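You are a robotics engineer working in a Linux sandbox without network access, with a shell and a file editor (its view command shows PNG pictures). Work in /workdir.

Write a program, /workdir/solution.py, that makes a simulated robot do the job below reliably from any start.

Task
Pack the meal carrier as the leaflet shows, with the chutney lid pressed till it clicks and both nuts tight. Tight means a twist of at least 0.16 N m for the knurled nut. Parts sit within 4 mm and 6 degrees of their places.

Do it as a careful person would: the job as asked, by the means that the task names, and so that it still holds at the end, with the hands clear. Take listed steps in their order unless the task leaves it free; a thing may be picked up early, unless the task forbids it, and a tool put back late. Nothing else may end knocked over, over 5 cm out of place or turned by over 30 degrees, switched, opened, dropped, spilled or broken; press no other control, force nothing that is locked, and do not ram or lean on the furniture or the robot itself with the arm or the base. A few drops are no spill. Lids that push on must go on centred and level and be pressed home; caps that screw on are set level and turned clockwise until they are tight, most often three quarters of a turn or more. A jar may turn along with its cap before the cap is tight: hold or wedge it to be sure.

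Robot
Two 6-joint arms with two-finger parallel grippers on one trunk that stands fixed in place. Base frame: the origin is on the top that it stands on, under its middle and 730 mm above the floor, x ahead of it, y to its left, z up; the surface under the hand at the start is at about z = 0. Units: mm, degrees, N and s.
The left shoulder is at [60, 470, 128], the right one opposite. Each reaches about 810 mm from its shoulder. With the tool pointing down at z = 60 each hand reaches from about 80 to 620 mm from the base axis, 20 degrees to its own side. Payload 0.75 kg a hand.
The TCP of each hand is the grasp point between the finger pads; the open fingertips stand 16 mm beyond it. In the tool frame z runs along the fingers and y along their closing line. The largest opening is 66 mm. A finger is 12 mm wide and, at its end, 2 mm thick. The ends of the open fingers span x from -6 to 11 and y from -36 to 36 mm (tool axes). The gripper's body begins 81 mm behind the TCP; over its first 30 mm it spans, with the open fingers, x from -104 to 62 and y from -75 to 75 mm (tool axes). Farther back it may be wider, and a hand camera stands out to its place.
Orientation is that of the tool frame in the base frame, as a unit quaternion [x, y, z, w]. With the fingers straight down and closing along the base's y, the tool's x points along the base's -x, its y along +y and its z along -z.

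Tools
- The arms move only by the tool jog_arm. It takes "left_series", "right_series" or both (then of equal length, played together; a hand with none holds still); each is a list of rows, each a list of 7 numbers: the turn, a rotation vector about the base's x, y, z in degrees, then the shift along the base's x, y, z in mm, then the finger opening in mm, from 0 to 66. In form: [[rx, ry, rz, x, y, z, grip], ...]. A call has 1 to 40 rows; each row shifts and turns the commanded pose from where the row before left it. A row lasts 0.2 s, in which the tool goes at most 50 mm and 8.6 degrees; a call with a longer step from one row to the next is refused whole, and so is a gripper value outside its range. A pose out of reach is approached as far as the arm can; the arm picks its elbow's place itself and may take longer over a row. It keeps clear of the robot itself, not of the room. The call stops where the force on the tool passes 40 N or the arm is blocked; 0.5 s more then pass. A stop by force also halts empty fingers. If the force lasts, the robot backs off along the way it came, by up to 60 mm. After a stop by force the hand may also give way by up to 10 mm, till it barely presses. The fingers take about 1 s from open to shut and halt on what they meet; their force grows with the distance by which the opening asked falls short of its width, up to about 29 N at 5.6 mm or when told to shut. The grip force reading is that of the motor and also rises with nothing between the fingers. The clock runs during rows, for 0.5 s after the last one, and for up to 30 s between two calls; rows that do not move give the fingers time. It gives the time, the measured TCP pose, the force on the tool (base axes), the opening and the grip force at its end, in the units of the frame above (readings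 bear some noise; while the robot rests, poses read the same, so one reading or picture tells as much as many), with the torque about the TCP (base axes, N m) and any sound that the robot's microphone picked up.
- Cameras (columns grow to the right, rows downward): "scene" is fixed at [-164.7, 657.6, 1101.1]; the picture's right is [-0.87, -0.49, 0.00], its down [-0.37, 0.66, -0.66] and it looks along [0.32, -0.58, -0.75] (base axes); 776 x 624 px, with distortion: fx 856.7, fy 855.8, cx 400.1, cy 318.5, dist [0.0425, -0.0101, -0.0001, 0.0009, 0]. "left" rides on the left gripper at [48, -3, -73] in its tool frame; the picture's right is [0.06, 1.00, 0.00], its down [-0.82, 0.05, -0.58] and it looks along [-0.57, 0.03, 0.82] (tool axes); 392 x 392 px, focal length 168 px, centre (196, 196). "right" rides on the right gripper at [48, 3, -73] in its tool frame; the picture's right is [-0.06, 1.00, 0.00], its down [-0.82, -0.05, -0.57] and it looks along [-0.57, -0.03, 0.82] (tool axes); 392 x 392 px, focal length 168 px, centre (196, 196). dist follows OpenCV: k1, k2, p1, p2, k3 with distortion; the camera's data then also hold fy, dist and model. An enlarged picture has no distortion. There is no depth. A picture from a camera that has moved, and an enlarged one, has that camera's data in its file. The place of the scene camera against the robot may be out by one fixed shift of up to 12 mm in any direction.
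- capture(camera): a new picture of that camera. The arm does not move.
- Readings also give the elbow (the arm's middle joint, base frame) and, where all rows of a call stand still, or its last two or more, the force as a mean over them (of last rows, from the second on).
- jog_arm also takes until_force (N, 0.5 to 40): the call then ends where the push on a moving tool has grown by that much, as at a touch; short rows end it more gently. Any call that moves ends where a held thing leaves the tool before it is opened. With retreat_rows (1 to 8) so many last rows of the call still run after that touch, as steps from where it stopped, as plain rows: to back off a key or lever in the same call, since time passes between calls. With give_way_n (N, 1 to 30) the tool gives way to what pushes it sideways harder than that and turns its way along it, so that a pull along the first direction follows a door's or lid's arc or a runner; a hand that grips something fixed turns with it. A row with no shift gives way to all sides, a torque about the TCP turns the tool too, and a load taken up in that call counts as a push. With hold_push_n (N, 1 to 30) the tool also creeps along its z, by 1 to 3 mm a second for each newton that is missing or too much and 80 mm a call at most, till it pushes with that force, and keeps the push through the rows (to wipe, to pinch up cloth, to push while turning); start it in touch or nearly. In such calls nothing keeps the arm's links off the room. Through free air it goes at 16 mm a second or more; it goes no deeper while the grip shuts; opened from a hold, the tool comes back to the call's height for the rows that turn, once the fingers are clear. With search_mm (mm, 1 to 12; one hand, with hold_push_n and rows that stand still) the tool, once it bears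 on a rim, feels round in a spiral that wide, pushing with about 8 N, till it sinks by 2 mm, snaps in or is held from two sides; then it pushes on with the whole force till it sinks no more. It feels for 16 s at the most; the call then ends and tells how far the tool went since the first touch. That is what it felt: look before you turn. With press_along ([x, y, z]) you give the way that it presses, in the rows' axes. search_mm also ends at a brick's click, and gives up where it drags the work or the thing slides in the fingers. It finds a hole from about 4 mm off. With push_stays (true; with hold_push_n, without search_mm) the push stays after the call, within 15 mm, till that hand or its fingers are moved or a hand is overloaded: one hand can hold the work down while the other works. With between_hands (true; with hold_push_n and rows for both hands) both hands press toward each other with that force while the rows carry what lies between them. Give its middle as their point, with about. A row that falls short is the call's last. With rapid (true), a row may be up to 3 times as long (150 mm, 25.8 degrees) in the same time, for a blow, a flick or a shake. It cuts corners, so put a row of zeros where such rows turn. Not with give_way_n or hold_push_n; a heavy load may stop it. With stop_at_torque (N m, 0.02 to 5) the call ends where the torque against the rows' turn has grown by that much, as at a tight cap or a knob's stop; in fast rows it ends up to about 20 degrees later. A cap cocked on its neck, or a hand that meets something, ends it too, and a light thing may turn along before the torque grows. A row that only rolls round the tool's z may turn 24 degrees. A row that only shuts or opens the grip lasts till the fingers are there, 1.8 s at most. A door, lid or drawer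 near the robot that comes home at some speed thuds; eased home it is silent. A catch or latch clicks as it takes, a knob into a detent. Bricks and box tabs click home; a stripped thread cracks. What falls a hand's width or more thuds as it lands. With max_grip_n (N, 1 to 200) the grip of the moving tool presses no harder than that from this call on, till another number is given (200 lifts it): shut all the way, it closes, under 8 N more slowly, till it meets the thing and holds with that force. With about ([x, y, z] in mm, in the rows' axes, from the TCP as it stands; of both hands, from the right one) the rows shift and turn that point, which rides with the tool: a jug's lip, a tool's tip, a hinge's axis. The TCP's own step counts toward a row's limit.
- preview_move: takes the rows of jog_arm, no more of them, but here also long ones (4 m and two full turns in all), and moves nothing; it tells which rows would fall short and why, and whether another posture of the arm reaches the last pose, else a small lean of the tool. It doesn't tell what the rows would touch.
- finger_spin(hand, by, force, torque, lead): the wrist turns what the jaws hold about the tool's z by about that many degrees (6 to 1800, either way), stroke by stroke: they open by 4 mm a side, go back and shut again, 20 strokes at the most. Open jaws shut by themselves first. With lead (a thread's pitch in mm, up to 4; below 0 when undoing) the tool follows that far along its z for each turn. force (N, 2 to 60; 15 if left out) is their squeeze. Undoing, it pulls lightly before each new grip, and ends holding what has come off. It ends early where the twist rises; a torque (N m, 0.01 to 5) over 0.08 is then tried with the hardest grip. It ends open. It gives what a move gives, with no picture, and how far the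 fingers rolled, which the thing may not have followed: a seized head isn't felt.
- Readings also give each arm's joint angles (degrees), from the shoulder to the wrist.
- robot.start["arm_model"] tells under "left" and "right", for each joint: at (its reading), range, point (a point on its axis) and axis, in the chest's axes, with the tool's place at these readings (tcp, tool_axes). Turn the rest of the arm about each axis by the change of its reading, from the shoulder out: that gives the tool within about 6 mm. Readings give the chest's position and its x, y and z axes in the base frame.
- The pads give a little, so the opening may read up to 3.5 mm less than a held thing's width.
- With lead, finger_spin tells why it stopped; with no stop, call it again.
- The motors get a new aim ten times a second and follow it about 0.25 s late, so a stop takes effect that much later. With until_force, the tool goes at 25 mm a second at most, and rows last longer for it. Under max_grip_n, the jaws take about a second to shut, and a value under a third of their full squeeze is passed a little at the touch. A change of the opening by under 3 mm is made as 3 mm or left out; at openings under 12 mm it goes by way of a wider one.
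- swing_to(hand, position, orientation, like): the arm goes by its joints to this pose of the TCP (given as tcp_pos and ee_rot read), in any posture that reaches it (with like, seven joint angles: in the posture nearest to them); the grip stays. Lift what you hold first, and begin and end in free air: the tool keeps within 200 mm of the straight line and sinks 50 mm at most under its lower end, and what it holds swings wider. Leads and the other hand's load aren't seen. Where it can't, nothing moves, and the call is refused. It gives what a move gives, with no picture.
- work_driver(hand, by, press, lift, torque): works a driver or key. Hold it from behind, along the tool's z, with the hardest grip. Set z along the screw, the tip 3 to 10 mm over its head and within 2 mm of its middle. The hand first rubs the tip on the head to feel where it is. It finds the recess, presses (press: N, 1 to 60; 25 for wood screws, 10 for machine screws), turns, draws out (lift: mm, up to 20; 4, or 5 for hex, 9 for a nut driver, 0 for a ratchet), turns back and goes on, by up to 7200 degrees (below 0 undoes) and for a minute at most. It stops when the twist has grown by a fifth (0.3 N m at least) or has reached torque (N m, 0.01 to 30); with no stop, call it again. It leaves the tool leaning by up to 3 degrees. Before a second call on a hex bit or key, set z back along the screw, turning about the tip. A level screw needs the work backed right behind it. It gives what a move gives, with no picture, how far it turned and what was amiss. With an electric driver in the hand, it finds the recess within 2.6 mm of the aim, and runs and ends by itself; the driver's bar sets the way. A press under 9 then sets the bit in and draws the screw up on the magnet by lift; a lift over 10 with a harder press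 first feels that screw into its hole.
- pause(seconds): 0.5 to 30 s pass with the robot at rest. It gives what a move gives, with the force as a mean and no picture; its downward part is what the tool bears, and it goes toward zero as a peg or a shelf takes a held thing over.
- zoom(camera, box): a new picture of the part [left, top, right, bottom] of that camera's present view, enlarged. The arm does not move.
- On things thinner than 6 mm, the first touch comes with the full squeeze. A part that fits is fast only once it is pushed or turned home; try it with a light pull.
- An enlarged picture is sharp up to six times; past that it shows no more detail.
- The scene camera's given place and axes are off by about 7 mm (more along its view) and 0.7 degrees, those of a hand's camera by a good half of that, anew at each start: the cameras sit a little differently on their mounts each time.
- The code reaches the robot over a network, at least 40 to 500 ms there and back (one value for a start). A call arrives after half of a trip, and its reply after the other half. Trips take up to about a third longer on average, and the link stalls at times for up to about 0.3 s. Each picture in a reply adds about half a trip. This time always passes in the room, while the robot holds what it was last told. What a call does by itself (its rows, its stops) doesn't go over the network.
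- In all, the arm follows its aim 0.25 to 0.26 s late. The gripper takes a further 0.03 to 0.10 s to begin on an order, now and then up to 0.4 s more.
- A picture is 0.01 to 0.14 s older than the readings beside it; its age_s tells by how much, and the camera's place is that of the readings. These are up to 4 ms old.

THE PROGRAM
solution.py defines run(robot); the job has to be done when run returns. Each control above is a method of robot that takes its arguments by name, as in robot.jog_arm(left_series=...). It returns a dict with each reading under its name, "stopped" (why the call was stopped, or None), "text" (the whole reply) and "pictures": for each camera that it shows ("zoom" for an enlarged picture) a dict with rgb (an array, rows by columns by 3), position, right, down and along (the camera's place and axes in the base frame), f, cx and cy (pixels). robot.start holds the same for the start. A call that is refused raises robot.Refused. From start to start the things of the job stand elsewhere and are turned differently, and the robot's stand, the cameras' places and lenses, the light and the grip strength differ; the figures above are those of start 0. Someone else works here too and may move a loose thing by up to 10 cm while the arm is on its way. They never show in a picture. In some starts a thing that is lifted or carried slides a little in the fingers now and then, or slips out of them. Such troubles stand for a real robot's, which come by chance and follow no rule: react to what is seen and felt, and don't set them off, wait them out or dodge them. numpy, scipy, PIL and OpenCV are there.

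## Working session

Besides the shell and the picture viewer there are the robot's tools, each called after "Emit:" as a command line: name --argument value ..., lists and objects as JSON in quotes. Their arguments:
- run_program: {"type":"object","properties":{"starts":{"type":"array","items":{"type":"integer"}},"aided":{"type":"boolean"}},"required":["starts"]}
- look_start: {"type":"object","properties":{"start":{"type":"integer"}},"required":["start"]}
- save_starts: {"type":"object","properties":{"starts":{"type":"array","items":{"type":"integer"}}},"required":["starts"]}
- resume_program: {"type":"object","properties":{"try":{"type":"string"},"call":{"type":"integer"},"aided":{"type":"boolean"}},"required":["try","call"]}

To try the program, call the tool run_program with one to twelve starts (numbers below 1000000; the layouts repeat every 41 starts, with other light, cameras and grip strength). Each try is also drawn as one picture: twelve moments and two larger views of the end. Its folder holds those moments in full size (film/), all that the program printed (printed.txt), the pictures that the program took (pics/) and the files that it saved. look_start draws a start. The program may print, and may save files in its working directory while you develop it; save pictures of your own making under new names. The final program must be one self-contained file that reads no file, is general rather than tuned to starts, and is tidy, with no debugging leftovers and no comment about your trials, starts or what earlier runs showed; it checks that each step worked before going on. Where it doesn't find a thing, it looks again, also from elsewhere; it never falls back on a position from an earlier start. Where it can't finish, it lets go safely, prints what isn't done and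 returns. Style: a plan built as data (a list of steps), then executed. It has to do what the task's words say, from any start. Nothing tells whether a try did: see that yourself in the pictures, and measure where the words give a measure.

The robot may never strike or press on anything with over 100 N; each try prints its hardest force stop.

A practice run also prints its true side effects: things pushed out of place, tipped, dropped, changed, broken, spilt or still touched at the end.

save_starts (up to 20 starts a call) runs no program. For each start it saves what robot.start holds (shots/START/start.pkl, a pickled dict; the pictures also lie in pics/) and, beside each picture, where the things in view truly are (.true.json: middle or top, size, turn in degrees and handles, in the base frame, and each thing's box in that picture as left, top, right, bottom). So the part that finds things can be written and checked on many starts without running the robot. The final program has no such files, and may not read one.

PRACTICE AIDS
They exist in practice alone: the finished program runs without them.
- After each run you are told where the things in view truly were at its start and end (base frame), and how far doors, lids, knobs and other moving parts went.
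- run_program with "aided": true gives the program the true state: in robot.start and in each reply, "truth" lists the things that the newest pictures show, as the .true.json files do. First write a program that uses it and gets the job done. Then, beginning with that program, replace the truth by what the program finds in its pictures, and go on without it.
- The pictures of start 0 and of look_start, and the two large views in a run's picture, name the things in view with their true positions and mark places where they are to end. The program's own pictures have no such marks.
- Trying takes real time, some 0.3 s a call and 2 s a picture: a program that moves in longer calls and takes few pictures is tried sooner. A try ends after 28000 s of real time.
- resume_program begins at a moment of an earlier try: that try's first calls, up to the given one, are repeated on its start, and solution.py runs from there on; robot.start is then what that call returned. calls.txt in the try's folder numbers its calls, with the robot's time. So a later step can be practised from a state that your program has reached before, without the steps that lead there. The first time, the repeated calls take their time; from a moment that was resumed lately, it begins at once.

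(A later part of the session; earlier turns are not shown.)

```bash
cd /workdir; cat src/00_head.py src/10_geometry.py src/20_parts.py
```

```text
"""Packs the meal carrier: three tins, chutney pot and lid, carrier lid, handle, two nuts and the spoon."""

import copy
from contextlib import suppress
from typing import NamedTuple

import cv2
import numpy as np
from scipy.ndimage import gaussian_filter1d
from scipy.optimize import least_squares
from scipy.spatial.transform import Rotation

# ---------------------------------------------------------------- geometry

X, Y, Z = np.eye(3)
inv = np.linalg.inv
norm = np.linalg.norm


def pose(rotation=np.eye(3), place=(0, 0, 0)):
    T = np.eye(4)
    T[:3, :3], T[:3, 3] = rotation, place
    return T


def shift(x=0.0, y=0.0, z=0.0):
    return pose(place=(x, y, z))


def turn(axis, degrees):
    axis = np.asarray(axis, float)
    return pose(Rotation.from_rotvec(axis / norm(axis) * np.radians(degrees)).as_matrix())


def upright(place, yaw):
    return shift(*place) @ turn(Z, yaw)


def apply(T, points):
    return np.asarray(points, float) @ T[:3, :3].T + T[:3, 3]


def twist(vector, origin):
    """The motion that turns by vector[:3] (radians) about origin and shifts by vector[3:]."""
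    R = Rotation.from_rotvec(vector[:3]).as_matrix()
    return pose(R, origin - R @ origin + vector[3:])


def difference(goal, now):
    """The turn (radians) and the shift of the origin that lead from one pose to another."""
    return np.r_[Rotation.from_matrix(goal[:3, :3] @ now[:3, :3].T).as_rotvec(), goal[:3, 3] - now[:3, 3]]


def blend(a, b, share):
    return twist(share * difference(b, a), a[:3, 3]) @ a


def yaw_of(T):
    return np.degrees(np.arctan2(T[1, 0], T[0, 0]))


def tilt_of(T):
    return np.degrees(np.arccos(np.clip(T[2, 2], -1, 1)))


def wrap(degrees, period=360):
    return (degrees + period / 2) % period - period / 2


class Prism:
    """An upright solid: a disc or ring at a, or a bar from a to b, between two heights."""

    def __init__(self, a, radius, low, high, b=None, bore=0, holes=(), square=False, rims=(1, 1), drawn=True,
                 place=np.eye(4)):
        self.a = np.array(a, float)
        span = np.zeros(2) if b is None else np.array(b, float) - self.a
        self.length = norm(span)
        self.along = span / self.length if self.length else np.array([1.0, 0.0])
        self.across = np.array([-self.along[1], self.along[0]])
        self.radius, self.low, self.high, self.bore = radius, low, high, bore
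        self.holes, self.square, self.rims, self.drawn = holes, square, rims, drawn
        self.place, self.unplace = place, inv(place)

    def edges(self, eye, step):
        """Points on the edges and outlines seen from eye, each with its tangent and outward normal."""
        eye, found = apply(self.unplace, eye), [np.zeros((0, 9))]

        def arc(centre, radius, z, start, sweep, outward=1):
            n = int(max(5 * sweep / np.pi, sweep * radius / step))
            t = start + (np.arange(n) + 0.5) / n * sweep
            out = np.c_[np.cos(t), np.sin(t), 0 * t]
            found.append(np.c_[np.r_[centre, z] + radius * out, np.cross(Z, out), outward * out])

        def line(p, q, out):
            n = max(2, int(norm(q - p) / step))
            t = (np.arange(n)[:, None] + 0.5) / n
            found.append(np.c_[p + t * (q - p), np.tile(np.r_[(q - p) / norm(q - p), out, 0], (n, 1))])

        b, side = self.a + self.length * self.along, self.radius * self.across
        heading = np.arctan2(self.along[1], self.along[0])
        for z in [z for z, rim in zip((self.low, self.high), self.rims) if rim and self.drawn]:
            for sign, end in ((1, b), (-1, self.a)):
                if self.length:
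                    line(np.r_[self.a + sign * side, z], np.r_[b + sign * side, z], sign * self.across)
                if self.square:
                    line(np.r_[end + side, z], np.r_[end - side, z], sign * self.along)
                else:
                    arc(end, self.radius, z, heading - sign * np.pi / 2, np.pi)
            for centre, radius in [*self.holes, *([(self.a, self.bore)] if self.bore else [])]:
                arc(centre, radius, z, 0, 2 * np.pi, -1)
        sight = eye[:2] - self.a
        if self.drawn and not self.length and norm(sight) > self.radius:
            for sign in (1, -1):
                t = np.arctan2(sight[1], sight[0]) + sign * np.arccos(self.radius / norm(sight))
                out = np.array([np.cos(t), np.sin(t)])
                foot = self.a + self.radius * out
                line(np.r_[foot, self.low], np.r_[foot, self.high], out)
        found, R = np.vstack(found), self.place[:3, :3]
        return np.c_[apply(self.place, found[:, :3]), found[:, 3:6] @ R.T, found[:, 6:] @ R.T]

    def covers(self, xy, margin=0.0):
        u, w = (xy - self.a) @ self.along, (xy - self.a) @ self.across
        if self.square:
            return (abs(w) < self.radius - margin) & (u > margin) & (u < self.length - margin)
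        r = np.hypot(w, u - np.clip(u, 0, self.length))
        inside = (r < self.radius - margin) & ((r > self.bore + margin) | (self.bore == 0))
        for centre, radius in self.holes:
            inside &= norm(xy - centre, axis=-1) > radius + margin
        return inside

    def contains(self, points):
        p = apply(self.unplace, points)
        return self.covers(p[:, :2]) & (p[:, 2] > self.low - 0.01) & (p[:, 2] < self.high + 0.01)

    def hides(self, points, eye, margin=0.15):
        p = apply(self.unplace, points)
        ray = apply(self.unplace, eye) - p
        rise = np.where(abs(ray[:, 2]) < 1e-9, 1e-9, ray[:, 2])
        cuts = np.clip([(self.low + margin - p[:, 2]) / rise, (self.high - margin - p[:, 2]) / rise], 0, 1)
        enter, leave = cuts.min(0), cuts.max(0)
        start, run = p[:, :2] + enter[:, None] * ray[:, :2], (leave - enter)[:, None] * ray[:, :2]
        if self.length:
            hit = self.covers(start + np.linspace(0, 1, 7)[:, None, None] * run, margin).any(0)
        else:
            k = np.clip(((self.a - start) * run).sum(1) / np.maximum((run * run).sum(1), 1e-9), 0, 1)
            nearest = norm(start + k[:, None] * run - self.a, axis=1)
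            farthest = np.maximum(norm(start - self.a, axis=1), norm(start + run - self.a, axis=1))
            hit = (nearest < self.radius - margin) & ((farthest > self.bore + margin) | (self.bore == 0))
        return hit & (leave > enter)


# ---------------------------------------------------------------- the parts
# Each part has its origin under its middle and its x axis along the line of the two rods.

SPAN, ROD_TOP, PLATE, TUBE_TOP = 72.0, 168.0, 5.0, 45.0
TIN_RADIUS, TIN_HEIGHT, EAR = 52.5, 42.0, 30.0
CAP_TOP, TRAY_FLOOR = 14.1, 4.0
MIDDLE = (0, 0)
RODS = ((-SPAN, 0), (SPAN, 0))
TUBE = (0, -72.0)
BOWL = shift(z=105) @ turn(X, -90) @ np.diag([1, 22 / 15, 1, 1])


def ears(low, root):
    return [Prism((np.sign(rod[0]) * root, 0), 11, low, low + 3, b=rod, holes=[(rod, 4.45)]) for rod in RODS]


def tin(filling):
    return [Prism(MIDDLE, TIN_RADIUS, 2.5, TIN_HEIGHT, bore=48.9), *ears(EAR, 60.6),
            Prism(MIDDLE, 50, 0, filling, drawn=False)]


SHAPES = {
    "frame": [Prism(MIDDLE, 55.8, 0, PLATE), Prism(RODS[0], 11, 0, PLATE, b=RODS[1]),
              Prism(MIDDLE, 11, 0, PLATE, b=(0, -83), square=True), Prism(TUBE, 8.5, PLATE, TUBE_TOP, bore=6.6),
              *[Prism(rod, 3, PLATE, ROD_TOP - 0.5, rims=(0, 1)) for rod in RODS]],
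    "rice tin": tin(25),
    "lentil tin": tin(25),
    "date tin": tin(3) + [Prism(MIDDLE, 22.5, 3, 14.5, bore=19.5, rims=(0, 1))],
    "chutney pot": [Prism(MIDDLE, 18.5, 2.3, 26, bore=15.85), Prism(MIDDLE, 17, 0, 19, drawn=False)],
    "chutney lid": [Prism(MIDDLE, 18, 5, CAP_TOP), Prism(MIDDLE, 13.8, 0, 5, rims=(1, 0), drawn=False)],
    "carrier lid": [Prism(MIDDLE, 51.9, 0, 3), Prism(MIDDLE, 22, 3, 14.9), *ears(0, 45)],
    "handle": [Prism(RODS[0], 11, 0, 5, b=RODS[1], holes=[(rod, 4.5) for rod in RODS]),
               Prism(MIDDLE, 6.9, -24, 24, place=shift(z=40) @ turn(Y, 90)),
               *[Prism((x, 0), 2.9, 5, 32, rims=(0, 0)) for x in (-31.2, 31.2)]],
    "nut": [Prism(MIDDLE, 13.65, 4, 15, bore=3.25), Prism(MIDDLE, 8, 0, 4, bore=3.25, rims=(1, 0), drawn=False)],
    "spoon": [Prism(MIDDLE, 4, 3, 84, rims=(1, 0)), Prism(MIDDLE, 15, -2.7, -1.4, place=BOWL),
              Prism(MIDDLE, 8.4, 2.4, 2.6, rims=(0, 1), place=BOWL)],
    "spoon stand": [Prism(MIDDLE, 9, 0, 30, bore=4.8)],
}


class Fall(NamedTuple):
    """A way in which a part may lie after it has slipped from the fingers."""
    kind: str
    pose: np.ndarray  # over the spot where it lies
    roll: float  # how far to turn it back, so that it settles nearer to upright when it is let go


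FALLS = {
    "lying handle": Fall("handle", shift(0, 39.7, 11.5) @ turn(X, 96.5), 68),
    "lying spoon": Fall("spoon", shift(0, 64, 4) @ turn(X, 90) @ turn(Z, 180), 0),
    "nut on edge": Fall("nut", shift(0, 9.5, 13.6) @ turn(X, 90), 65),
    "upturned nut": Fall("nut", shift(z=15) @ turn(X, 180), 80),
    "chutney lid on edge": Fall("chutney lid", shift(0, 9.5, 18) @ turn(X, 90), 65),
    "upturned chutney lid": Fall("chutney lid", shift(z=CAP_TOP) @ turn(X, 180), 80),
}


def moved(shape, motion, drawn=False):
    twin = copy.copy(shape)
    twin.place, twin.unplace, twin.drawn = motion @ shape.place, inv(motion @ shape.place), shape.drawn or drawn
    return twin


SHAPES.update({kind: [moved(shape, fall.pose, True) for shape in SHAPES[fall.kind]] for kind, fall in FALLS.items()})


class Part:
    def __init__(self, name, place=None, kind=None):
        self.name, self.pose = name, place
        self.upright_kind = "nut" if name.endswith("nut") else name
        self.become(kind or self.upright_kind)

    def become(self, kind):
        self.kind, self.shapes = kind, SHAPES[kind]

    def at(self, place):
        twin = copy.copy(self)
        twin.pose = place
        return twin

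    def edges(self, eye, step):
        """The part's edge points and tangents in the base frame, less those inside the part itself."""
        found = np.vstack([shape.edges(apply(inv(self.pose), eye), step) for shape in self.shapes])
        for shape in self.shapes:
            found = found[~shape.contains(found[:, :3] + 0.6 * found[:, 6:])]
        return apply(self.pose, found[:, :3]), found[:, 3:6] @ self.pose[:3, :3].T

    def outline(self):
        """Points all over the part."""
        return self.edges(apply(self.pose, (300, 0, 300)), 6)[0]

    def hides(self, points, eye):
        back = inv(self.pose)
        points, eye = apply(back, points), apply(back, eye)
        return np.any([shape.hides(points, eye) for shape in self.shapes], axis=0)

    def covers(self, points, margin):
        """Which points lie under or over the part, or within margin of that."""
        return np.any([shape.covers(apply(inv(self.pose), points)[:, :2], -margin) for shape in self.shapes], axis=0)


def merged(parts):
    """Parts in the carrier's frame, as one."""
    whole = Part("frame")
    whole.shapes = [moved(shape, part.pose) for part in parts for shape in part.shapes]
    return whole
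```

```bash
cd /workdir; cat src/30_vision.py src/35_detect.py
```

```text
# ---------------------------------------------------------------- fitting the parts' edges to pictures

SHADE = 0.227  # the power of the light in which edges in the shade count about as much as bright ones


class View:
    """A picture and the place of its camera (x right, y down, z along its view)."""

    def __init__(self, picture, place, angles=None):
        self.rgb, self.pose, self.angles = picture["rgb"], place, angles
        self.focal, self.centre = picture["f"], np.array([picture["cx"], picture["cy"]])
        self.size = np.array(self.rgb.shape[1::-1])
        self.light = (self.rgb.astype(np.float32) + 4) ** 2.2  # in this scale, blur leaves an edge in its place
        self.image = 16 * self.light ** SHADE
        self.clear = np.ones(self.rgb.shape[:2], np.uint8)
        self.maps = {}
        self.gx, self.gy = self.slopes(0.8)
        self.grain = max(1.0, float(np.percentile(np.sqrt((self.gx ** 2 + self.gy ** 2).sum(2)), 30)))

    def slopes(self, blur):
        smooth = cv2.GaussianBlur(self.image, (0, 0), blur)
        return [cv2.Sobel(smooth, -1, *order, ksize=1) / 2 for order in ((1, 0), (0, 1))]

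    @property
    def eye(self):
        return self.pose[:3, 3]

    def project(self, points):
        local = apply(inv(self.pose), points)
        return local[..., :2] / np.maximum(local[..., 2:], 1.0) * self.focal + self.centre, local[..., 2]

    def shows(self, pixels, border=3):
        inside = ((pixels > border) & (pixels < self.size - border)).all(-1)
        at = np.clip(pixels, 0, self.size - 1).astype(int)
        return inside & (self.clear[at[..., 1], at[..., 0]] > 0)

    def edge_map(self, blur):
        """Sharp edges (not soft shadows), thinned, as (cos, sin) of twice their direction, spread by blur pixels."""
        if 0 not in self.maps:
            xx, yy, xy = (self.gx ** 2).sum(2), (self.gy ** 2).sum(2), (self.gx * self.gy).sum(2)
            slope, double = np.hypot(xx - yy, 2 * xy) ** 0.5, np.arctan2(2 * xy, xx - yy)
            v, u = np.indices(slope.shape, np.float32)
            du, dv = np.cos(double / 2), np.sin(double / 2)
            crest = np.all([slope >= cv2.remap(slope, u + s * du, v + s * dv, cv2.INTER_LINEAR) for s in (1, -1)], 0)
            power = np.maximum(slope - norm(np.dstack(self.slopes(3.5)), axis=2), 0) ** 2
            weight = crest * self.clear * power / (power + (2.5 * self.grain) ** 2)
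            self.maps[0] = np.dstack([weight * np.cos(double), weight * np.sin(double)]).astype(np.float32)
        if blur not in self.maps:
            spread = cv2.GaussianBlur(self.maps[0], (0, 0), blur) * np.float32(2.5 * blur)
            self.maps[blur] = spread / np.maximum(1, norm(spread, axis=2, keepdims=True))
        return self.maps[blur]

    def edge_score(self, pixels, normals, blur):
        """How well each row of pixels lies on edges that have these normals, summed over the row."""
        double = np.c_[normals[:, 0] ** 2 - normals[:, 1] ** 2, 2 * normals[:, 0] * normals[:, 1]]
        found = cv2.remap(self.edge_map(blur), np.float32(pixels - 0.5), None, cv2.INTER_LINEAR)
        return found.reshape(len(pixels), -1) @ double.astype(np.float32).ravel()

    def nearest_edges(self, pixels, normals, reach):
        """For each pixel, the offset along its normal to the likeliest edge, and that edge's weight."""
        steps = np.arange(-2 * reach - 2.5, 2 * reach + 2.6, 0.5)
        line = pixels[:, None] + steps[None, :, None] * normals[:, None] - 0.5
        tangents = normals[:, None, ::-1] * [-1, 1]
        profile = np.mean([cv2.remap(self.light, (line + k * tangents).astype(np.float32), None, cv2.INTER_LINEAR,
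                                     borderMode=cv2.BORDER_REPLICATE) for k in (-1.2, 0, 1.2)], axis=0)
        scale = 32 * SHADE * profile.mean(1, keepdims=True) ** (SHADE - 1)
        slope = norm(scale * gaussian_filter1d(profile, 1.1, axis=1, order=1), axis=2)
        before, here, after = slope[:, 2:-4], slope[:, 3:-3], slope[:, 4:-2]
        strength = here ** 2 / (here ** 2 + (3 * self.grain) ** 2) * ((here >= before) & (here > after))
        best = (strength * np.sqrt(here) * np.exp(-0.5 * (steps[3:-3] / reach) ** 2)).argmax(1)
        pick = np.arange(len(best)), best
        bend = np.minimum(before[pick] - 2 * here[pick] + after[pick], -1e-6)
        return steps[3:-3][best] + np.clip(0.25 * (before[pick] - after[pick]) / bend, -0.3, 0.3), strength[pick]


class Freedom:
    """A way in which some parts or views may be off together: turns about origin and shifts, with their spread."""

    def __init__(self, bodies, origin, degrees=0.0, mm=0.0):
        spread = np.r_[np.radians(np.broadcast_to(degrees, 3)), np.broadcast_to(mm, 3)]
        self.bodies, self.origin = list(bodies), np.array(origin, float)
        self.basis = np.diag(spread)[:, spread > 0]

    def times(self, factor):
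        wider = copy.copy(self)
        wider.basis = factor * self.basis
        return wider


def sliding(bodies, degrees, mm):
    """The freedom of things that stand on the table."""
    return Freedom(bodies, bodies[0].pose[:3, 3], (0, 0, degrees), (mm, mm, 0))


class Fit:
    """Moves parts and views within their freedoms until the parts' edges lie on those in the pictures."""

    def __init__(self, views, parts, freedoms, screens=()):
        self.views, self.parts, self.freedoms, self.screens = views, parts, freedoms, [*parts, *screens]
        ends = np.cumsum([f.basis.shape[1] for f in freedoms])
        self.slices = [slice(end - f.basis.shape[1], end) for f, end in zip(freedoms, ends)]
        self.first = {body: body.pose for f in freedoms for body in f.bodies}
        self.sighted, self.sights = dict(self.first), {}
        self.state = np.zeros(ends[-1])
        self.information = np.eye(ends[-1])
        self.support, self.count = {}, {}

    def place(self, state):
        self.state = state
        for body, first in self.first.items():
            body.pose = first
        for freedom, part in zip(self.freedoms, self.slices):
            motion = twist(freedom.basis @ state[part], freedom.origin)
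            for body in freedom.bodies:
                body.pose = motion @ body.pose

    def visible(self, spacing):
        """Per view and part: the edge points and tangents that it shows, in the part's frame."""
        if any(norm(difference(body.pose, old) * [100, 100, 100, 1, 1, 1]) > 3 for body, old in self.sighted.items()):
            self.sighted, self.sights = {body: body.pose for body in self.first}, {}
        if spacing not in self.sights:
            self.sights[spacing] = []
            for view in self.views:
                found = [part.edges(view.eye, spacing * norm(part.pose[:3, 3] + 15 * Z - view.eye) / view.focal)
                         for part in self.parts]
                points, tangents = (np.vstack(each) for each in zip(*found))
                owner = np.repeat(np.arange(len(found)), [len(each[0]) for each in found])
                pixels, depth = view.project(points)
                length = norm(view.project(points + 0.01 * tangents)[0] - pixels, axis=1) * depth / (0.01 * view.focal)
                thinned = np.diff(np.cumsum(np.clip(1.6 * length, 0, 1)) // 1, prepend=0) > 0
                keep = view.shows(pixels) & (depth > 15) & (length > 0.2) & thinned
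                for screen in self.screens:
                    keep[keep] = ~screen.hides(points[keep], view.eye)
                for index, part in enumerate(self.parts):
                    own = keep & (owner == index)
                    if own.sum() >= 4:
                        local = apply(inv(part.pose), points[own]), tangents[own] @ part.pose[:3, :3]
                        self.sights[spacing].append((view, part, *local))
        return self.sights[spacing]

    def samples(self, spacing=3.0):
        """Per view and part: its visible edge pixels, their normals, and how the state moves them."""
        for view, part, points, tangents in self.visible(spacing):
            points = apply(part.pose, points)
            pixels, depth = view.project(points)
            rays = (pixels - view.centre) / view.focal
            by_point = (view.pose[:3, :2].T - rays[:, :, None] * view.pose[:3, 2]) * (view.focal / depth)[:, None, None]
            ahead = np.einsum("nij,nj->ni", by_point, tangents @ part.pose[:3, :3].T)
            by_state = np.zeros((len(points), 2, len(self.state)))
            for freedom, columns in zip(self.freedoms, self.slices):
                sign = (part in freedom.bodies) - (view in freedom.bodies)
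                if sign:
                    by_twist = np.concatenate([np.cross((points - freedom.origin)[:, None], by_point), by_point], 2)
                    by_state[:, :, columns] = sign * by_twist @ freedom.basis
            yield view, part, pixels, ahead[:, ::-1] * [-1, 1] / norm(ahead, axis=1)[:, None], by_state

    def solve(self, rounds=3):
        """The best of several searches, and of the first guess, each one refined."""
        def merit():
            return self.quality() - 0.003 * self.state @ self.state, self.state

        found = [self.refine() and merit()]
        for seed in range(rounds):
            self.place(max(found, key=lambda entry: entry[0])[1] if seed % 2 else 0 * self.state)
            found.append(self.search(seed).refine() and merit())
        self.place(max(found, key=lambda entry: entry[0])[1])
        return self.refine((1.0, 0.8))

    def search(self, seed=0, tries=2500):
        """Tries many states, narrowing in on the best; for errors beyond the reach of refine."""
        rng = np.random.default_rng(seed)
        samples = [sample for sample in self.samples(5.0) if sample[4].any()]
        if not samples:
            return self
        moves = np.vstack([s[4].reshape(-1, len(self.state)) for s in samples])
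        gains, axes = np.linalg.eigh(moves.T @ moves / len(moves) * 2)
        gains = np.sqrt(np.maximum(gains, 1e-9))
        blurs = [b for b in (12, 8, 5, 3, 2, 1.3, 1) if b < max(gains.max() / 3, 2.1)]
        states = rng.normal(size=(tries, len(gains))) * 1.2 * np.minimum(1, gains / blurs[0]) @ axes.T
        states[0] = 0
        for blur in blurs:
            score = -1.0 * ((states + self.state) ** 2).sum(1)
            for view, _, pixels, normals, by_state in samples:
                moved = np.float32(states) @ np.float32(by_state).reshape(-1, len(gains)).T
                score += view.edge_score(np.float32(pixels) + moved.reshape(tries, -1, 2), normals, blur)
            ranked = states[np.argsort(-score)[:tries // 3]]
            spots, free, best = ranked @ axes * gains, np.ones(len(ranked), bool), []
            while len(best) < 40 and free.any():
                best.append(ranked[free.argmax()])
                free &= norm(spots - spots[free.argmax()], axis=1) > 1.2 * blur
            parents = np.r_[np.arange(len(best)), (len(best) * rng.random(tries - len(best)) ** 2).astype(int)]
            jitter = rng.normal(size=states.shape) * np.minimum(0.5, 0.7 * blur / gains) @ axes.T
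            jitter[:len(best)] = 0
            states = np.array(best)[parents] + jitter
        self.place(self.state + best[0])
        return self

    def refine(self, reaches=(2.0, 1.5, 1.0, 1.0, 0.8)):
        for reach in reaches:
            self.information, pull = np.eye(len(self.state)), -self.state
            self.support, self.count = {}, {}
            for view, part, pixels, normals, by_state in self.samples():
                offset, weight = view.nearest_edges(pixels, normals, reach)
                self.support[view, part] = float(np.mean((abs(offset) < 1) * weight))
                self.count[view, part] = len(offset)
                weight = weight / (1 + (offset / (0.7 * reach)) ** 2) ** 2 / reach ** 2
                slope = np.einsum("ni,nik->nk", normals, by_state)
                self.information = self.information + slope.T @ (weight[:, None] * slope)
                pull = pull + slope.T @ (weight * offset)
            self.place(self.state + np.linalg.solve(self.information, pull))
        return self

    def quality(self, part=None, view=None):
        """The share of the visible edges that were found in the pictures."""
        keys = [key for key in self.count if view in (None, key[0]) and part in (None, key[1])]
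        return sum(self.support[key] * self.count[key] for key in keys) / (sum(self.count[key] for key in keys) + 3)


def fitted(views, parts, freedoms, screens=()):
    """A solved fit; where it is poor, one with three times the freedom if that is clearly better."""
    fit = Fit(views, parts, freedoms, screens).solve()
    if fit.quality() < 0.65:
        wide = Fit(views, parts, [freedom.times(3) for freedom in freedoms], screens).solve()
        if wide.quality() > fit.quality() + 0.08:
            return wide
        fit.place(fit.state)
    return fit


def measure(across, own, stack, part, pads, leeway):
    """Fits two hands' views to the carrier's stack, and the part to both; pads is where the own hand holds it."""
    held = pads is not None
    watcher = Freedom([across], 100 * Z, (0.3, 0.3, 1), (3, 3, 2))
    worker = Freedom([own, part] if held else [own], 100 * Z, (0.3, 0.3, 1), (3, 3, 2))
    loose = Freedom([part], pads if held else part.pose[:3, 3], leeway, leeway)
    views, parts = [across, own], [*stack, part]
    fitted([across], stack, [watcher], [part])
    if held:
        Fit([own], [part], [loose.times(0.6)], stack).solve()
    for _ in range(2):
        fitted(views if held else [own], parts if held else stack, [worker], [] if held else [part])
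        fitted(views, [part], [loose], stack)
        find_ears(views, part, stack)
        play = [sliding([each], 0.3, 0.4) for each in stack[1:]]
        fit = Fit(views, parts, [watcher, worker, loose, *play]).refine()
        if fit.quality(part, across) > 0.6:
            break
    for each in stack[1:]:
        if 0.15 < fit.quality(each) < 0.5:
            Fit(views, [each], [sliding([each], 0.7, 1.2)], [other for other in parts if other is not each]).solve(1)
    return fit


def camera_pose(picture):
    axes = np.c_[picture["right"], picture["down"], picture["along"]]
    return pose(Rotation.from_matrix(axes).as_matrix(), picture["position"])


class Fingers:
    """The straight outlines of a hand's two fingers, as its own camera sees them (tool frame)."""

    TIP = ((8.4, -0.35, 16), (-1.2, -0.35, 16))
    INNER = ((-1.2, -0.35, 16), (-17.8, 4.2, -30))
    OUTER = ((8.4, 1.2, 16), (18.1, 20.0, -30))

    def __init__(self, opening, place=np.eye(4)):
        self.opening, self.pose = opening, place

    def spread(self, points, side):
        return (np.array(points, float) + [0, self.opening / 2, 0]) * [1, side, 1]

    def edges(self, eye=None, step=None):
        lines = [(self.spread(line, side), count) for side in (1, -1)
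                 for line, count in ((self.TIP, 8), (self.INNER, 25), (self.OUTER, 25))]
        points = np.vstack([a + np.linspace(0.1, 0.9, n)[:, None] * (b - a) for (a, b), n in lines])
        tangents = np.vstack([np.tile((b - a) / norm(b - a), (n, 1)) for (a, b), n in lines])
        return apply(self.pose, points), tangents @ self.pose[:3, :3].T

    def hides(self, points, eye):
        return np.zeros(len(points), bool)

    def mask(self, view):
        """Marks the pixels that the fingers cover in the hand's own picture."""
        blade = [*self.TIP, (8.4, 1.2, 16), (-27, 6, -75), (-27, 28, -75), (18.1, 20, -30), (22, 28, -48)]
        knuckle = [(15, 2, -25), (18, 20, -30), (29, 3, -44), (29, 27, -44), (25, 3, -60), (25, 27, -60), (-25, 6, -75)]
        for side in (1, -1):
            for corners in (blade, knuckle):
                pixels = view.project(apply(self.pose, self.spread(corners, side)))[0]
                hull = cv2.convexHull(np.clip(pixels, -20000, 20000).astype(np.int32))
                cv2.fillConvexPoly(view.clear, hull, 0)
        view.clear = cv2.erode(view.clear, np.ones((7, 7), np.uint8))


def find_mount(picture, nominal, opening):
    """Where a hand's camera truly sits on the tool, from its dark fingers against the lighter room."""
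    view, fingers = View(picture, nominal), Fingers(opening)
    points, tangents = fingers.edges()
    pixels = view.project(points)[0]
    normals = (view.project(points + 0.01 * tangents)[0] - pixels)[:, ::-1] * [-1, 1]
    normals /= norm(normals, axis=1)[:, None]
    for side, rows in zip((1, -1), np.split(np.arange(len(points)), 2)):
        inside = view.project(fingers.spread([(2, 6, -5)], side))[0]
        normals[rows] *= np.sign(((pixels[rows] - inside) * normals[rows]).sum(1))[:, None]
    light = np.log(cv2.GaussianBlur(picture["rgb"].max(2).astype(np.float32), (0, 0), 1) + 8)
    best = np.zeros(3)
    for step, reach in ((1.5, 12), (0.4, 5)):
        offsets = best + step * (np.indices([2 * reach + 1] * 3).reshape(3, -1).T - reach)
        moved = view.project(points - offsets[:, None])[0]
        outer, inner = (cv2.remap(light, (moved + k * normals).astype(np.float32), None, cv2.INTER_LINEAR,
                                  borderMode=cv2.BORDER_REPLICATE) for k in (2 + step, -2 - step))
        best = offsets[np.clip(outer - inner, -1, 1).sum(1).argmax()]
    view.pose = shift(*best) @ nominal
    fit = Fit([view], [fingers], [Freedom([view], view.eye, 0.25, 5)]).refine()
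    return view.pose, fit.quality()


# ---------------------------------------------------------------- finding a part anywhere on the table

COLOURS = {  # the lowest and the highest hue, saturation and value
    "blue": ((195, 0.15, 0.2), (260, 1, 1)),
    "yellow": ((37, 0.5, 0.5), (65, 1, 1)),
    "red": ((-20, 0.3, 0.3), (17, 1, 1)),
    "green": ((55, 0.3, 0.1), (130, 1, 0.7)),
    "orange": ((14, 0.62, 0.5), (36, 1, 1)),
    "white": ((-60, 0, 0.55), (300, 0.32, 1)),
    "grey": ((-60, 0, 0.15), (300, 0.38, 1)),
    "black": ((-60, 0, 0), (300, 0.6, 0.35)),
    "light": ((-60, 0, 0.27), (300, 1, 1)),
    "wood": ((15, 0.28, 0.3), (55, 0.8, 1)),
}
MARKS = {  # circles on and round each part, as radius, height and colour
    "frame": [(35, PLATE, "grey"), (70, 0, "wood")],
    "rice tin": [(50.7, TIN_HEIGHT, "blue")],
    "lentil tin": [(50.7, TIN_HEIGHT, "yellow")],
    "date tin": [(50.7, TIN_HEIGHT, "red")],
    "chutney pot": [(6, 19, "green")],
    "chutney lid": [(10, CAP_TOP, "orange")],
    "carrier lid": [(40, 3, "white")],
    "handle": [(3, 44, "black"), (35, 0, "light")],
    "nut": [(9, 15, "black"), (25, 0, "light")],
    "spoon": [(14, 0, "grey")],
    "lying handle": [(3, 11, "black"), (22, 0, "light")],
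    "lying spoon": [(25, 0, "light")],
    "nut on edge": [(3, 22, "black"), (28, 0, "light")],
    "upturned nut": [(9, 11, "black"), (25, 0, "light")],
    "chutney lid on edge": [(3, 30, "orange")],
    "upturned chutney lid": [(16, 9, "orange")],
}
FIRST_TURNS = {"frame": range(0, 360, 12), "handle": range(0, 180, 8), "spoon": range(-180, 0, 45),
               "lying handle": range(0, 360, 8), "lying spoon": range(0, 360, 8),
               "nut on edge": range(0, 360, 20), "chutney lid on edge": range(0, 360, 20)}
DISCS = ("chutney pot", "chutney lid", "nut", "upturned nut", "upturned chutney lid")
EARED = ("rice tin", "lentil tin", "date tin", "carrier lid")
SEEN, LIKELY, FAINT = 0.5, 0.45, 0.3  # shares of a part's edges that a picture shows
CONVINCING = 30  # the evidence from which on a part counts as found


def with_stand(part):
    return [part, Part("spoon stand", part.pose)] if part.kind == "spoon" else [part]


def askew(parts):
    """The freedom of things that may have come to rest on the rim of a tray."""
    return Freedom(parts, parts[0].pose[:3, 3], (6, 6, 2), (2, 2, 4))


def colour_share(views, spots, radius, height, colour):
    """For each spot, how much of a circle round it has this colour."""
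    t = np.radians(np.arange(0, 360, 30))
    points = spots[:, None] + np.c_[radius * np.cos(t), radius * np.sin(t), height + 0 * t]
    hits, count = 0, 3
    for view in views:
        hsv = cv2.cvtColor(np.float32(view.rgb) / 255, cv2.COLOR_RGB2HSV)
        hsv[..., 0] = (hsv[..., 0] + 60) % 360 - 60
        matches = cv2.dilate(cv2.inRange(hsv, *COLOURS[colour]), np.ones((3, 3), np.uint8))
        pixels, depth = view.project(points)
        shown = view.shows(pixels) & (depth > 15)
        found = cv2.remap(matches, np.float32(pixels - 0.5), None, cv2.INTER_NEAREST)
        hits, count = hits + (shown & (found > 0)).sum(1), count + shown.sum(1)
    return hits / count


def scan(views, part, shifts, mm):
    """How well the part's edges lie on those in the views, to within mm, at each of these shifts."""
    score, group = np.zeros(len(shifts)), with_stand(part)
    for view in views:
        points, tangents = (np.vstack(each) for each in zip(*[each.edges(view.eye, 1.5 * mm) for each in group]))
        shown = ~np.any([each.hides(points, view.eye) for each in group], axis=0)
        pixels, depth = view.project(points[shown])
        ahead = view.project(points[shown] + 0.01 * tangents[shown])[0] - pixels
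        if depth.min() > 15:
            normals = ahead[:, ::-1] * [-1, 1] / np.maximum(norm(ahead, axis=1), 1e-9)[:, None]
            blur = int(np.clip(0.7 * mm * view.focal / np.median(depth) + 0.5, 1, 8))
            score += view.edge_score(view.project(points[shown] + shifts[:, None])[0], normals, blur)
    return score


def best_place(views, part, spots, attitudes, mm):
    """The best score among these spots and the part's poses over them, and the pose that has it."""
    found, middle = [], spots.mean(0)
    for attitude in attitudes:
        score = scan(views, part.at(shift(*middle) @ attitude), spots - middle, mm)
        found.append((score.max(), shift(*spots[score.argmax()]) @ attitude))
    return max(found, key=lambda entry: entry[0])


def turned(yaws):
    return [turn(Z, yaw) for yaw in yaws]


def resting(part, attitude):
    """The part's pose with this attitude and its lowest point at height 0."""
    return shift(z=-part.at(attitude).outline()[:, 2].min()) @ attitude


def propped(part, yaw):
    """The poses of a part that has one side up on something."""
    return [resting(part, turn(side[:3, 0], degrees) @ turn(Z, yaw))
            for degrees, step in ((12, 45), (24, 30), (36, 30)) for side in turned(range(0, 360, step))]


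def around(place, mm, step=4):
    return place[:3, 3] + np.mgrid[-mm:mm + 1:step, -mm:mm + 1:step, 0:1].reshape(3, -1).T


def find_ears(views, part, screens):
    """Turns a round part about its axis, where its ears show clearly better at another turn."""
    def tried(place):
        twin = part.at(place)
        return Fit(views, [twin], [sliding([twin], 2, 0.5)], screens).refine().quality(), twin.pose

    if part.kind in EARED and (before := tried(part.pose)[0]) < 0.78:
        attitudes = [pose(part.pose[:3, :3]) @ each for each in turned(range(-90, 90, 3))]
        quality, place = tried(best_place(views, part, around(part.pose, 0), attitudes, 2)[1])
        if quality > before + 0.06:
            part.pose = place


def search(views, part, spots, others, yaws=None, least=LIKELY):
    """Looks for a part at these spots and turns; where the views show enough of its edges, sets its pose."""
    first = turned(FIRST_TURNS.get(part.kind, [0]) if yaws is None else yaws)
    cells = np.unique(spots // 70, axis=0, return_inverse=True)[1].ravel()
    found = sorted((best_place(views, part, spots[cells == n], first, 3) for n in set(cells)), key=lambda f: -f[0])
    best = 0.0
    for score, place in [entry for entry in found[:3] if entry[0] > 0.6 * found[0][0]]:
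        if part.kind not in DISCS:
            one_sided = part.kind == "frame" or part.kind in FALLS
            turns = yaw_of(place) + np.arange(-12, 13, 3) if one_sided else range(-180, 0, 3)
            place = best_place(views, part, around(place, 4, 2), turned(turns), 2)[1]
        group = with_stand(part.at(place))
        freedom = askew(group) if part.kind in FALLS else sliding(group, 2, 2)
        quality = Fit(views, group, [freedom], others).solve(1).quality()
        if quality > max(best + 0.05, least):
            best, part.pose = quality, group[0].pose
    return best > 0


def detect(views, part, others, sign, least=LIKELY):
    """Searches the free room on one side of the table for a part, where the colours allow it."""
    x, y = np.mgrid[90:530:4, -130:500:4].reshape(2, -1)
    spots = np.c_[x, sign * y, np.full(len(x), 0 if part.kind == "frame" else TRAY_FLOOR)]
    for other in others:
        spots = spots[~other.covers(spots, 8)]
    for mark in MARKS[part.kind]:
        spots = spots[colour_share(views, spots, *mark) > 0.4]
        if not len(spots):
            return False
    return search(views, part, spots, others, least=least)


def evidence(views, part, place, others):
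    """Fits a part that is near a place to two close views; the more of its edges they show, the higher."""
    guesses, best = [part.pose] if search(views[:1], part, around(place, 44), others) else [], 0
    if part.kind in THREADED:
        guesses.append(best_place(views, part, around(place, 36), propped(part, yaw_of(place)), 3)[1])
    for guess in guesses:
        both, group = [views[0], copy.copy(views[1])], with_stand(part.at(guess))
        fit = Fit(both, group, [askew(group), Freedom(both[1:], place[:3, 3], 0, 1)], others).solve()
        score, found = (fit.quality() - SEEN) * sum(fit.count.values()), group[0].pose
        if score > best:
            best, part.pose = score, upright(found[:3, 3], yaw_of(found)) if tilt_of(found) < 2.5 else found
    return best
```

```bash
cd /workdir; cat src/40_arm.py src/50_plan.py
```

```text
# ---------------------------------------------------------------- the arms

DOWN = pose(np.diag([-1.0, 1.0, -1.0]))
OPEN = 66.0
WRIST = [3, 4, 5]


def hand(place, yaw=0.0, lean=0.0):
    """A tool pose: the camera looks toward yaw, and the fingers point that way by lean from straight down."""
    return upright(place, yaw) @ turn(Y, -lean) @ DOWN


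def backed(tool, mm):
    """The tool pose moved straight up or, where it leans far over, back along its fingers."""
    return tool @ shift(z=-mm) if tilt_of(tool) < 153 else shift(z=mm) @ tool


class Trouble(Exception):
    """A step did not work out."""


class Lost(Trouble):
    """A part is not where it was expected."""


class Cramped(Trouble):
    """The gripper has no room to take a part."""


class Arm:
    """One arm, moved in true poses: its joints' reading errors are calibrated and their friction is made up for."""

    JOINTS = [0, 1, 3, 4, 5, 6]
    FRICTION = np.radians([0.2, 0.95, 0.45, 0.13, 0.2, 0.2])

    def __init__(self, robot, side):
        self.robot, self.side, self.sign = robot, side, 1 if side == "left" else -1
        model, chest = robot.start["arm_model"][side], np.array(robot.start["chest position"])
        self.zero = np.radians(model["at"])[self.JOINTS]
        self.pivots, self.axes = np.array(model["point"])[self.JOINTS] + chest, np.array(model["axis"])[self.JOINTS]
        self.axes /= norm(self.axes, axis=1)[:, None]
        self.tool = pose(Rotation.from_matrix(np.transpose(model["tool_axes"])).as_matrix(), model["tcp"] + chest)
        self.offsets, self.slack = np.zeros(6), np.zeros(6)
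        self.opening, self.command = OPEN, Rotation.from_matrix(DOWN[:3, :3])
        self.heard, self.knocks = "", 0
        self.carrier = None  # where the carrier stands, as this arm last saw it
        self.held = self.hold = self.source = None  # the held part, its pose in the tool's frame, where it was taken
        self.take(robot.start)
        picture = robot.start["pictures"][side]
        self.focal, self.pixels = picture["f"], len(picture["rgb"])
        self.mount = self.seen_mount = find_mount(picture, inv(self.pose) @ camera_pose(picture), self.width)[0]

    def forward(self, angles):
        """The tool's pose at these joint angles, and how each joint turns and shifts it."""
        T, axes, pivots = np.eye(4), [], []
        for axis, pivot, angle in zip(self.axes, self.pivots, angles - self.zero):
            axes.append(T[:3, :3] @ axis)
            pivots.append(apply(T, pivot))
            T = T @ twist(np.r_[axis * angle, 0, 0, 0], pivot)
        T = T @ self.tool
        return T, np.r_[np.transpose(axes), np.cross(axes, T[:3, 3] - pivots).T]

    def solve(self, goal, angles):
        """The joint angles near the given ones that bring the tool to goal, or as near as they can."""
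        scale = np.r_[300, 300, 300, 1, 1, 1]
        for _ in range(60):
            now, rates = self.forward(angles)
            rates = rates * scale[:, None]
            step = np.linalg.solve(rates.T @ rates + 25 * np.eye(6), rates.T @ (scale * difference(goal, now)))
            angles = angles + step * min(1, 0.3 / max(abs(step).max(), 1e-9))
            if abs(step).max() < 1e-5:
                break
        return angles

    def bearings(self, goal):
        """The direction from the shoulder to goal, and how far the hand is turned from it (degrees)."""
        arm = goal[:2, 3] - self.pivots[0, :2]
        heading = np.degrees(np.arctan2(arm[1], arm[0]))
        return heading, wrap(yaw_of(goal) + 180 - heading)

    def strain(self, goal):
        """Below 1 where the arm reaches goal, elbow up, with room to spare in every joint."""
        heading, roll = self.bearings(goal)
        angles = self.solve(goal, np.radians([-self.sign * heading, 10, 70, 0, 90, self.sign * roll]))
        miss = norm(difference(goal, self.forward(angles)[0])[3:])
        shoulder, elbow, _, pitch, roll = np.degrees(angles[1:])
        return max(miss, 28 / max(elbow, 1), elbow / 168, shoulder / 64, -shoulder / 95, pitch / 118, abs(roll) / 160)

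    def effort(self, goal):
        """A cost by which to choose among goals."""
        strain = self.strain(goal)
        return strain + 10 * max(0, strain - 1) + abs(self.bearings(goal)[1]) / 1000

    def eased(self, goal):
        """The goal, with the tool leaning away from the shoulder as far as it takes to reach it."""
        axis = turn(Z, self.bearings(goal)[0])[:3, 1]
        options = [twist(np.r_[-np.radians(lean) * axis, 0, 0, 0], goal[:3, 3]) @ goal for lean in range(0, 61, 10)]
        return min(options, key=lambda option: max(self.strain(option), 0.95))

    def take(self, reply):
        self.reply, self.width = reply, reply[self.side + "_gripper_width"]
        self.heard += "".join(line for line in reply["text"].splitlines() if line.startswith("heard"))
        read = pose(Rotation.from_quat(reply[self.side + "_ee_rot"]).as_matrix(), reply[self.side + "_tcp_pos"])
        self.angles = self.solve(read, np.radians(reply[self.side + "_joint angles"])[self.JOINTS])
        return reply

    @property
    def pose(self):
        return self.forward(self.angles + self.offsets)[0]

    def jog(self, rows, **options):
        """Plays the rows and keeps track of the commanded orientation; tells why it stopped early, if it did."""
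        series = [[*map(float, row), float(self.opening)] for row in rows]
        self.take(self.robot.jog_arm(**{self.side + "_series": series}, **options))
        for row in series:
            self.command = Rotation.from_rotvec(row[:3], degrees=True) * self.command
        if self.reply["stopped"]:
            self.command = Rotation.from_quat(self.reply[self.side + "_ee_rot"])
        if self.reply["stopped"] or "hold_push_n" in options:
            self.slack = np.zeros(6)
        return self.reply["stopped"]

    def renew_command(self):
        """Commands the present pose afresh, so that the commanded orientation is known exactly."""
        place, turned, angles = (self.reply[f"{self.side}_{key}"] for key in ("tcp_pos", "ee_rot", "joint angles"))
        with suppress(self.robot.Refused):
            self.take(self.robot.swing_to(hand=self.side, position=place, orientation=turned, like=angles))
            self.command, self.slack = Rotation.from_quat(turned), np.zeros(6)

    def roll(self, degrees, pace=23.0, **options):
        """Lets the fingers reach their opening, then turns the wrist alone, clockwise as seen from behind."""
        count = int(abs(degrees) / pace) + 1
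        row = np.r_[self.command.apply(Z) * degrees / count, 0, 0, 0]
        return self.jog([np.zeros(6)] + [row] * count, **options)

    def roll_to(self, yaw, pace=23.0, **options):
        return self.roll(wrap(yaw_of(self.pose) + 180 - yaw), pace, **options)

    def path(self, goals, pace):
        """Poses along straight lines through the goals, gently started and stopped, the wrist within its range."""
        now = self.pose
        for goal in goals:
            swing = sum(self.bearings(goal)) - sum(self.bearings(now))
            unswung = goal @ turn(goal[2, :3], -swing)
            step = difference(unswung, now)
            degrees = np.degrees(norm(step[:3])) + abs(swing)
            count = int(1.5 * max(norm(step[3:]) / pace, degrees / min(7.0, pace / 3))) + 1
            for time in np.arange(1, count + 1) / count:
                share = time * time * (3 - 2 * time)
                point = blend(now, unswung, share)
                yield point @ turn(point[2, :3], share * swing)
            now = goal

    def follow(self, waypoints, friction=FRICTION):
        """Plays a path of joint angles. Each joint's command leads by its friction while it moves, then lets up."""
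        start, angles, lead, commands = self.angles, self.angles, self.slack, [self.angles + self.slack]
        for ahead in waypoints:
            angles, lead = ahead, np.clip(lead + 3.5 * (ahead - angles), -friction, friction)
            commands.append(angles + lead)
        rows, poses = [], [self.forward(command)[0] for command in [*commands, commands[-1], angles]]
        for before, after in zip(poses, poses[1:]):
            step = difference(after, before) * np.r_[[180 / np.pi] * 3, 1, 1, 1]
            pieces = int(max(norm(step[:3]) / 8.5, norm(step[3:]) / 49)) + 1
            rows += [step / pieces] * pieces
        for first in range(0, len(rows), 40):
            if self.jog(rows[first:first + 40]):
                self.knocks += "force" in self.reply["stopped"]
                raise Trouble(f"the {self.side} arm was stopped ({self.reply['stopped']})")
        slid = abs(self.angles - start) > 0.3 * self.FRICTION
        self.slack = np.clip(np.where(slid, 0.5, 1) * (angles - self.angles), -self.FRICTION, self.FRICTION)

    def go(self, *goals, pace=35.0):
        """Takes the tool through the goals, at this many mm a row at the most."""
        waypoints = [self.angles]
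        for point in self.path(goals, pace):
            waypoints.append(self.solve(point, waypoints[-1] + self.offsets) - self.offsets)
        self.follow(waypoints[1:])

    def miss(self, goal, spot):
        """How far the tool is turned from goal about the vertical (as mm at the rods), and a spot of it shifted."""
        return np.r_[SPAN * difference(goal, self.pose)[2], apply(goal, spot) - apply(self.pose, spot)]

    def trim(self, goal, spot, joints, friction):
        """A fine move of a few joints alone, which takes away as many terms of the miss; the tool may lean for it."""
        now, rates = self.forward(self.angles + self.offsets)
        rates = np.r_[SPAN * rates[2:3], rates[3:] + np.cross(rates[:3].T, now[:3, :3] @ spot).T][:len(joints), joints]
        miss, step = self.miss(goal, spot)[:len(joints)], np.zeros(6)
        step[joints] = np.linalg.solve(rates.T @ rates + 50 * np.eye(len(joints)), rates.T @ miss)
        self.follow(np.linspace(self.angles, self.angles + step, int(norm(miss) / 2) + 2)[1:], friction)

    def reach(self, goal, pace, within, spot=(0, 0, 0)):
        """Goes to goal, then trims till a spot of the tool rests that near (mm) to its place."""
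        for _ in range(3):
            miss = difference(goal, self.pose)
            if norm(miss[3:]) > 5 or norm(miss[:2]) > np.radians(1.5) or abs(miss[2]) > np.radians(8):
                self.go(goal, pace=pace)
        friction = 0.8 * self.FRICTION
        for attempt in range(7):
            miss = self.miss(goal, spot)
            level = abs(miss[3]) < 2 or attempt > 2
            if level and norm(miss[:3]) < within:
                break
            self.trim(goal, spot, WRIST if level else [1, *WRIST], friction)
            if norm(self.miss(goal, spot) - miss) < 0.3 * norm(miss[:3] if level else miss):
                friction = np.minimum(1.4 * friction, 2.5 * self.FRICTION)

    def sink(self, goal, pace):
        """Goes straight down to the height of goal, keeping what was trimmed."""
        self.go(shift(z=goal[2, 3] - self.pose[2, 3]) @ self.pose, pace=pace)

    def back_off(self, mm):
        self.go(backed(self.pose, mm), pace=10)

    def placing(self, seat, height):
        """The tool pose that has the held part at this height over a seat of the carrier."""
        return self.carrier @ shift(z=height - seat[2, 3]) @ seat @ inv(self.hold)

    def torque(self):
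        """The torque on the resting tool about the vertical, as a mean of several readings."""
        readings = [self.reply[self.side + "_ft_torque"][2]]
        for _ in range(2):
            self.jog([np.zeros(6)] * 2)
            readings.append(self.reply[self.side + "_ft_torque"][2])
        return np.mean(readings)

    def grip(self, opening, force=200):
        self.opening = opening
        self.jog([np.zeros(6)] * 2, max_grip_n=force)

    def look(self, points=None, margin=20):
        """A view from the hand's camera; with points, enlarged to the part of the picture that holds them."""
        box = None
        if points is not None:
            local, size = apply(inv(self.pose @ self.mount), points), self.pixels
            pixels = np.clip(local[:, :2] / np.maximum(local[:, 2:], 1) * self.focal + size / 2, 0, size)
            margins = 2 * margin * self.focal / np.median(norm(local, axis=1))
            side = int(np.clip(np.ptp(pixels, axis=0).max() + margins, size / 4, size))
            corner = np.clip((pixels.min(0) + pixels.max(0) - side) / 2, 0, size - side).astype(int).tolist()
            box = [*corner, corner[0] + side, corner[1] + side] if side < 0.85 * size else None
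        reply = self.robot.zoom(camera=self.side, box=box) if box else self.robot.capture(camera=self.side)
        view = View(reply["pictures"]["zoom" if box else self.side], self.pose @ self.mount, self.angles)
        Fingers(self.width, self.pose).mask(view)
        return view

    def calibrate(self, views, parts):
        """Finds the joints' offsets and the camera's mount from views that were fitted to the parts."""
        spread = np.r_[np.radians([0.5, 0.6, 0.6, 1.5, 1.5, 4, 0.2, 0.2, 0.2]), 0.7, 0.5, 0.7, np.radians(10), 40, 40]
        noise = np.r_[np.radians([0.2] * 3), 1, 1, 1]
        middle = np.mean([part.pose[:3, 3] for part in parts], axis=0)

        def unpack(state):
            x = state * spread
            mount = twist(x[6:12], self.seen_mount[:3, 3]) @ self.seen_mount
            return x[:6], mount, twist(np.r_[0, 0, x[12:], 0], middle)

        def misses(state):
            offsets, mount, motion = unpack(state)
            each = np.ravel([difference(motion @ view.pose, self.forward(view.angles + offsets)[0] @ mount) / noise
                             for view in views])
            return np.r_[2 * np.arcsinh(each / 2), state]

        self.offsets, self.mount, motion = unpack(least_squares(misses, np.zeros(len(spread)), x_scale=1.0).x)
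        for body in [*views, *parts]:
            body.pose = motion @ body.pose


# ---------------------------------------------------------------- the plan

class Handling(NamedTuple):
    """How a kind of part is held."""
    grips: list  # tool poses in the part's frame
    turns: tuple  # turns about its z that leave it looking the same
    gap: float  # the opening on the way in
    width: float  # the opening that holds it
    force: float


class Step(NamedTuple):
    action: str
    side: str
    part: str = ""
    seat: tuple = (0, 0, 0)  # the part's place in the carrier's frame
    turns: tuple = (0, 180)  # the ways round it may go in
    entry: float = 0.0  # its height when it meets the rods, ring, pot or tube
    play: float = 1.0  # how well it has to be lined up by then
    aim: float = -3.0  # how far over its seat the hand aims when it sets the part down
    carry: float = ROD_TOP + 14  # its height on the way


def pinch(point, yaw=0.0, lean=0.0):
    """The tool pose that has the ends of the finger pads at point."""
    return hand(point, yaw, lean) @ shift(x=-3, z=-12)


def leaning(grips):
    """The same pinches, with the hand leaning out of the way of something tall."""
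    return [pinch(apply(grip, (3, 0, 12)), yaw_of(grip) + half, lean)
            for grip in grips for half in HALF for lean in (-38, 0, 42)]


HALF, ROUND = (0, 180), tuple(range(0, 360, 30))
BY_THE_WALL = Handling([pinch((0, 50.7, 34), yaw) for yaw in HALF], HALF, 22, 3, 200)
HANDLING = {
    "frame": Handling([pinch((*TUBE, 26), yaw) for yaw in HALF], (0,), 45, 18, 200),
    "rice tin": BY_THE_WALL,
    "lentil tin": BY_THE_WALL,
    "date tin": BY_THE_WALL,
    "chutney pot": Handling([pinch((0, 0, 19.5), 0, 20)], ROUND, 56, 35.8, 15),
    "chutney lid": Handling([pinch((0, 0, 11.5), 0, 20)], ROUND, 56, 35, 15),
    "carrier lid": Handling([pinch((0, 0, 9.5), 90)], HALF, 64, 42.5, 200),
    "handle": Handling([pinch((0, 0, 35))], HALF, 40, 12, 200),
    "nut": Handling([hand((0, 0, 20))], ROUND, 50, 27.2, 20),
    "spoon": Handling([pinch((0, 0, 113), yaw) for yaw in HALF], (0,), 30, 5.3, 200),
    "lying handle": Handling([shift(z=7) @ turn(X, 12) @ pinch((0, 0, -1), yaw) for yaw in HALF], (0,), 26, 12.5, 200),
    "lying spoon": Handling([pinch((0, y, 4), yaw) for y in (0, 40) for yaw in (-90, 90)], (0,), 22, 6.5, 200),
    "nut on edge": Handling([pinch((0, 0, 12), 90, 30)], (0,), 46, 27.2, 20),
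    "upturned nut": Handling([pinch((0, 0, 8), 90, 44)], ROUND, 46, 27.2, 20),
    "chutney lid on edge": Handling([pinch((0, 0, 16), 90, 30)], (0,), 54, 35, 15),
    "upturned chutney lid": Handling([pinch((0, 0, 7.5), 90, 44)], ROUND, 54, 35, 15),
}
SLANTED = pinch((0, 0, 6), -90, -38)  # the grip that lets the hand stand a lying spoon up

PLAN = [
    Step("survey", "left"),
    Step("survey", "right"),
    Step("set out", "right", "frame", carry=25),
    Step("put on", "left", "rice tin", (0, 0, PLATE), entry=ROD_TOP - EAR),
    Step("put on", "right", "lentil tin", (0, 0, PLATE + TIN_HEIGHT), entry=ROD_TOP - EAR),
    Step("put on", "left", "date tin", (0, 0, PLATE + 2 * TIN_HEIGHT), entry=ROD_TOP - EAR),
    Step("put on", "left", "chutney pot", (0, 0, 93), (90,), entry=103.5),
    Step("put on", "left", "chutney lid", (0, 0, 115), (90,), entry=119, aim=-5),
    Step("press", "right", "chutney lid", (0, 0, 115)),
    Step("put on", "right", "carrier lid", (0, 0, 131), entry=ROD_TOP),
    Step("put on", "right", "handle", (0, 0, 147), entry=ROD_TOP),
    Step("put on", "right", "first nut", (*RODS[0], 159), entry=ROD_TOP, play=0.7),
    Step("screw down", "right", "first nut", (*RODS[0], 152)),
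    Step("put on", "right", "second nut", (*RODS[1], 159), entry=ROD_TOP, play=0.7),
    Step("screw down", "right", "second nut", (*RODS[1], 152)),
    Step("put on", "left", "spoon", (*TUBE, PLATE), (0,), entry=TUBE_TOP, play=1.8, aim=6, carry=60),
]

ON_TRAYS = {
    "left": ["rice tin", "date tin", "chutney pot", "chutney lid", "spoon"],
    "right": ["lentil tin", "carrier lid", "handle", "first nut", "second nut", "frame"],
}
SURVEY = {
    "left": [hand((300, 235, 270)), hand((210, 265, 200), -20, 25), hand((330, 175, 220), 80),
             hand((340, 275, 220), -95, 15)],
    "right": [hand((300, -305, 270)), hand((210, -335, 200), 20, 25), hand((330, -245, 220), -80),
              hand((340, -345, 220), 95, 15)],
}
THREADED = (*EARED, "handle")
LANDMARKS = (*EARED, *DISCS)  # kinds that one picture shows surely
ATTEMPTS = 6
TOUCHING = 0.7  # the crowding at which a grip is ruled out
IN_SIGHT = 115.0  # from this height on, the stack does not hide a part from the other hand's camera
TIGHT = 0.25  # N m as read: the 0.16 that are asked for, the wrist's friction and a margin
CLEAR = 230.0  # from this height on, the fingers clear everything on the table
```

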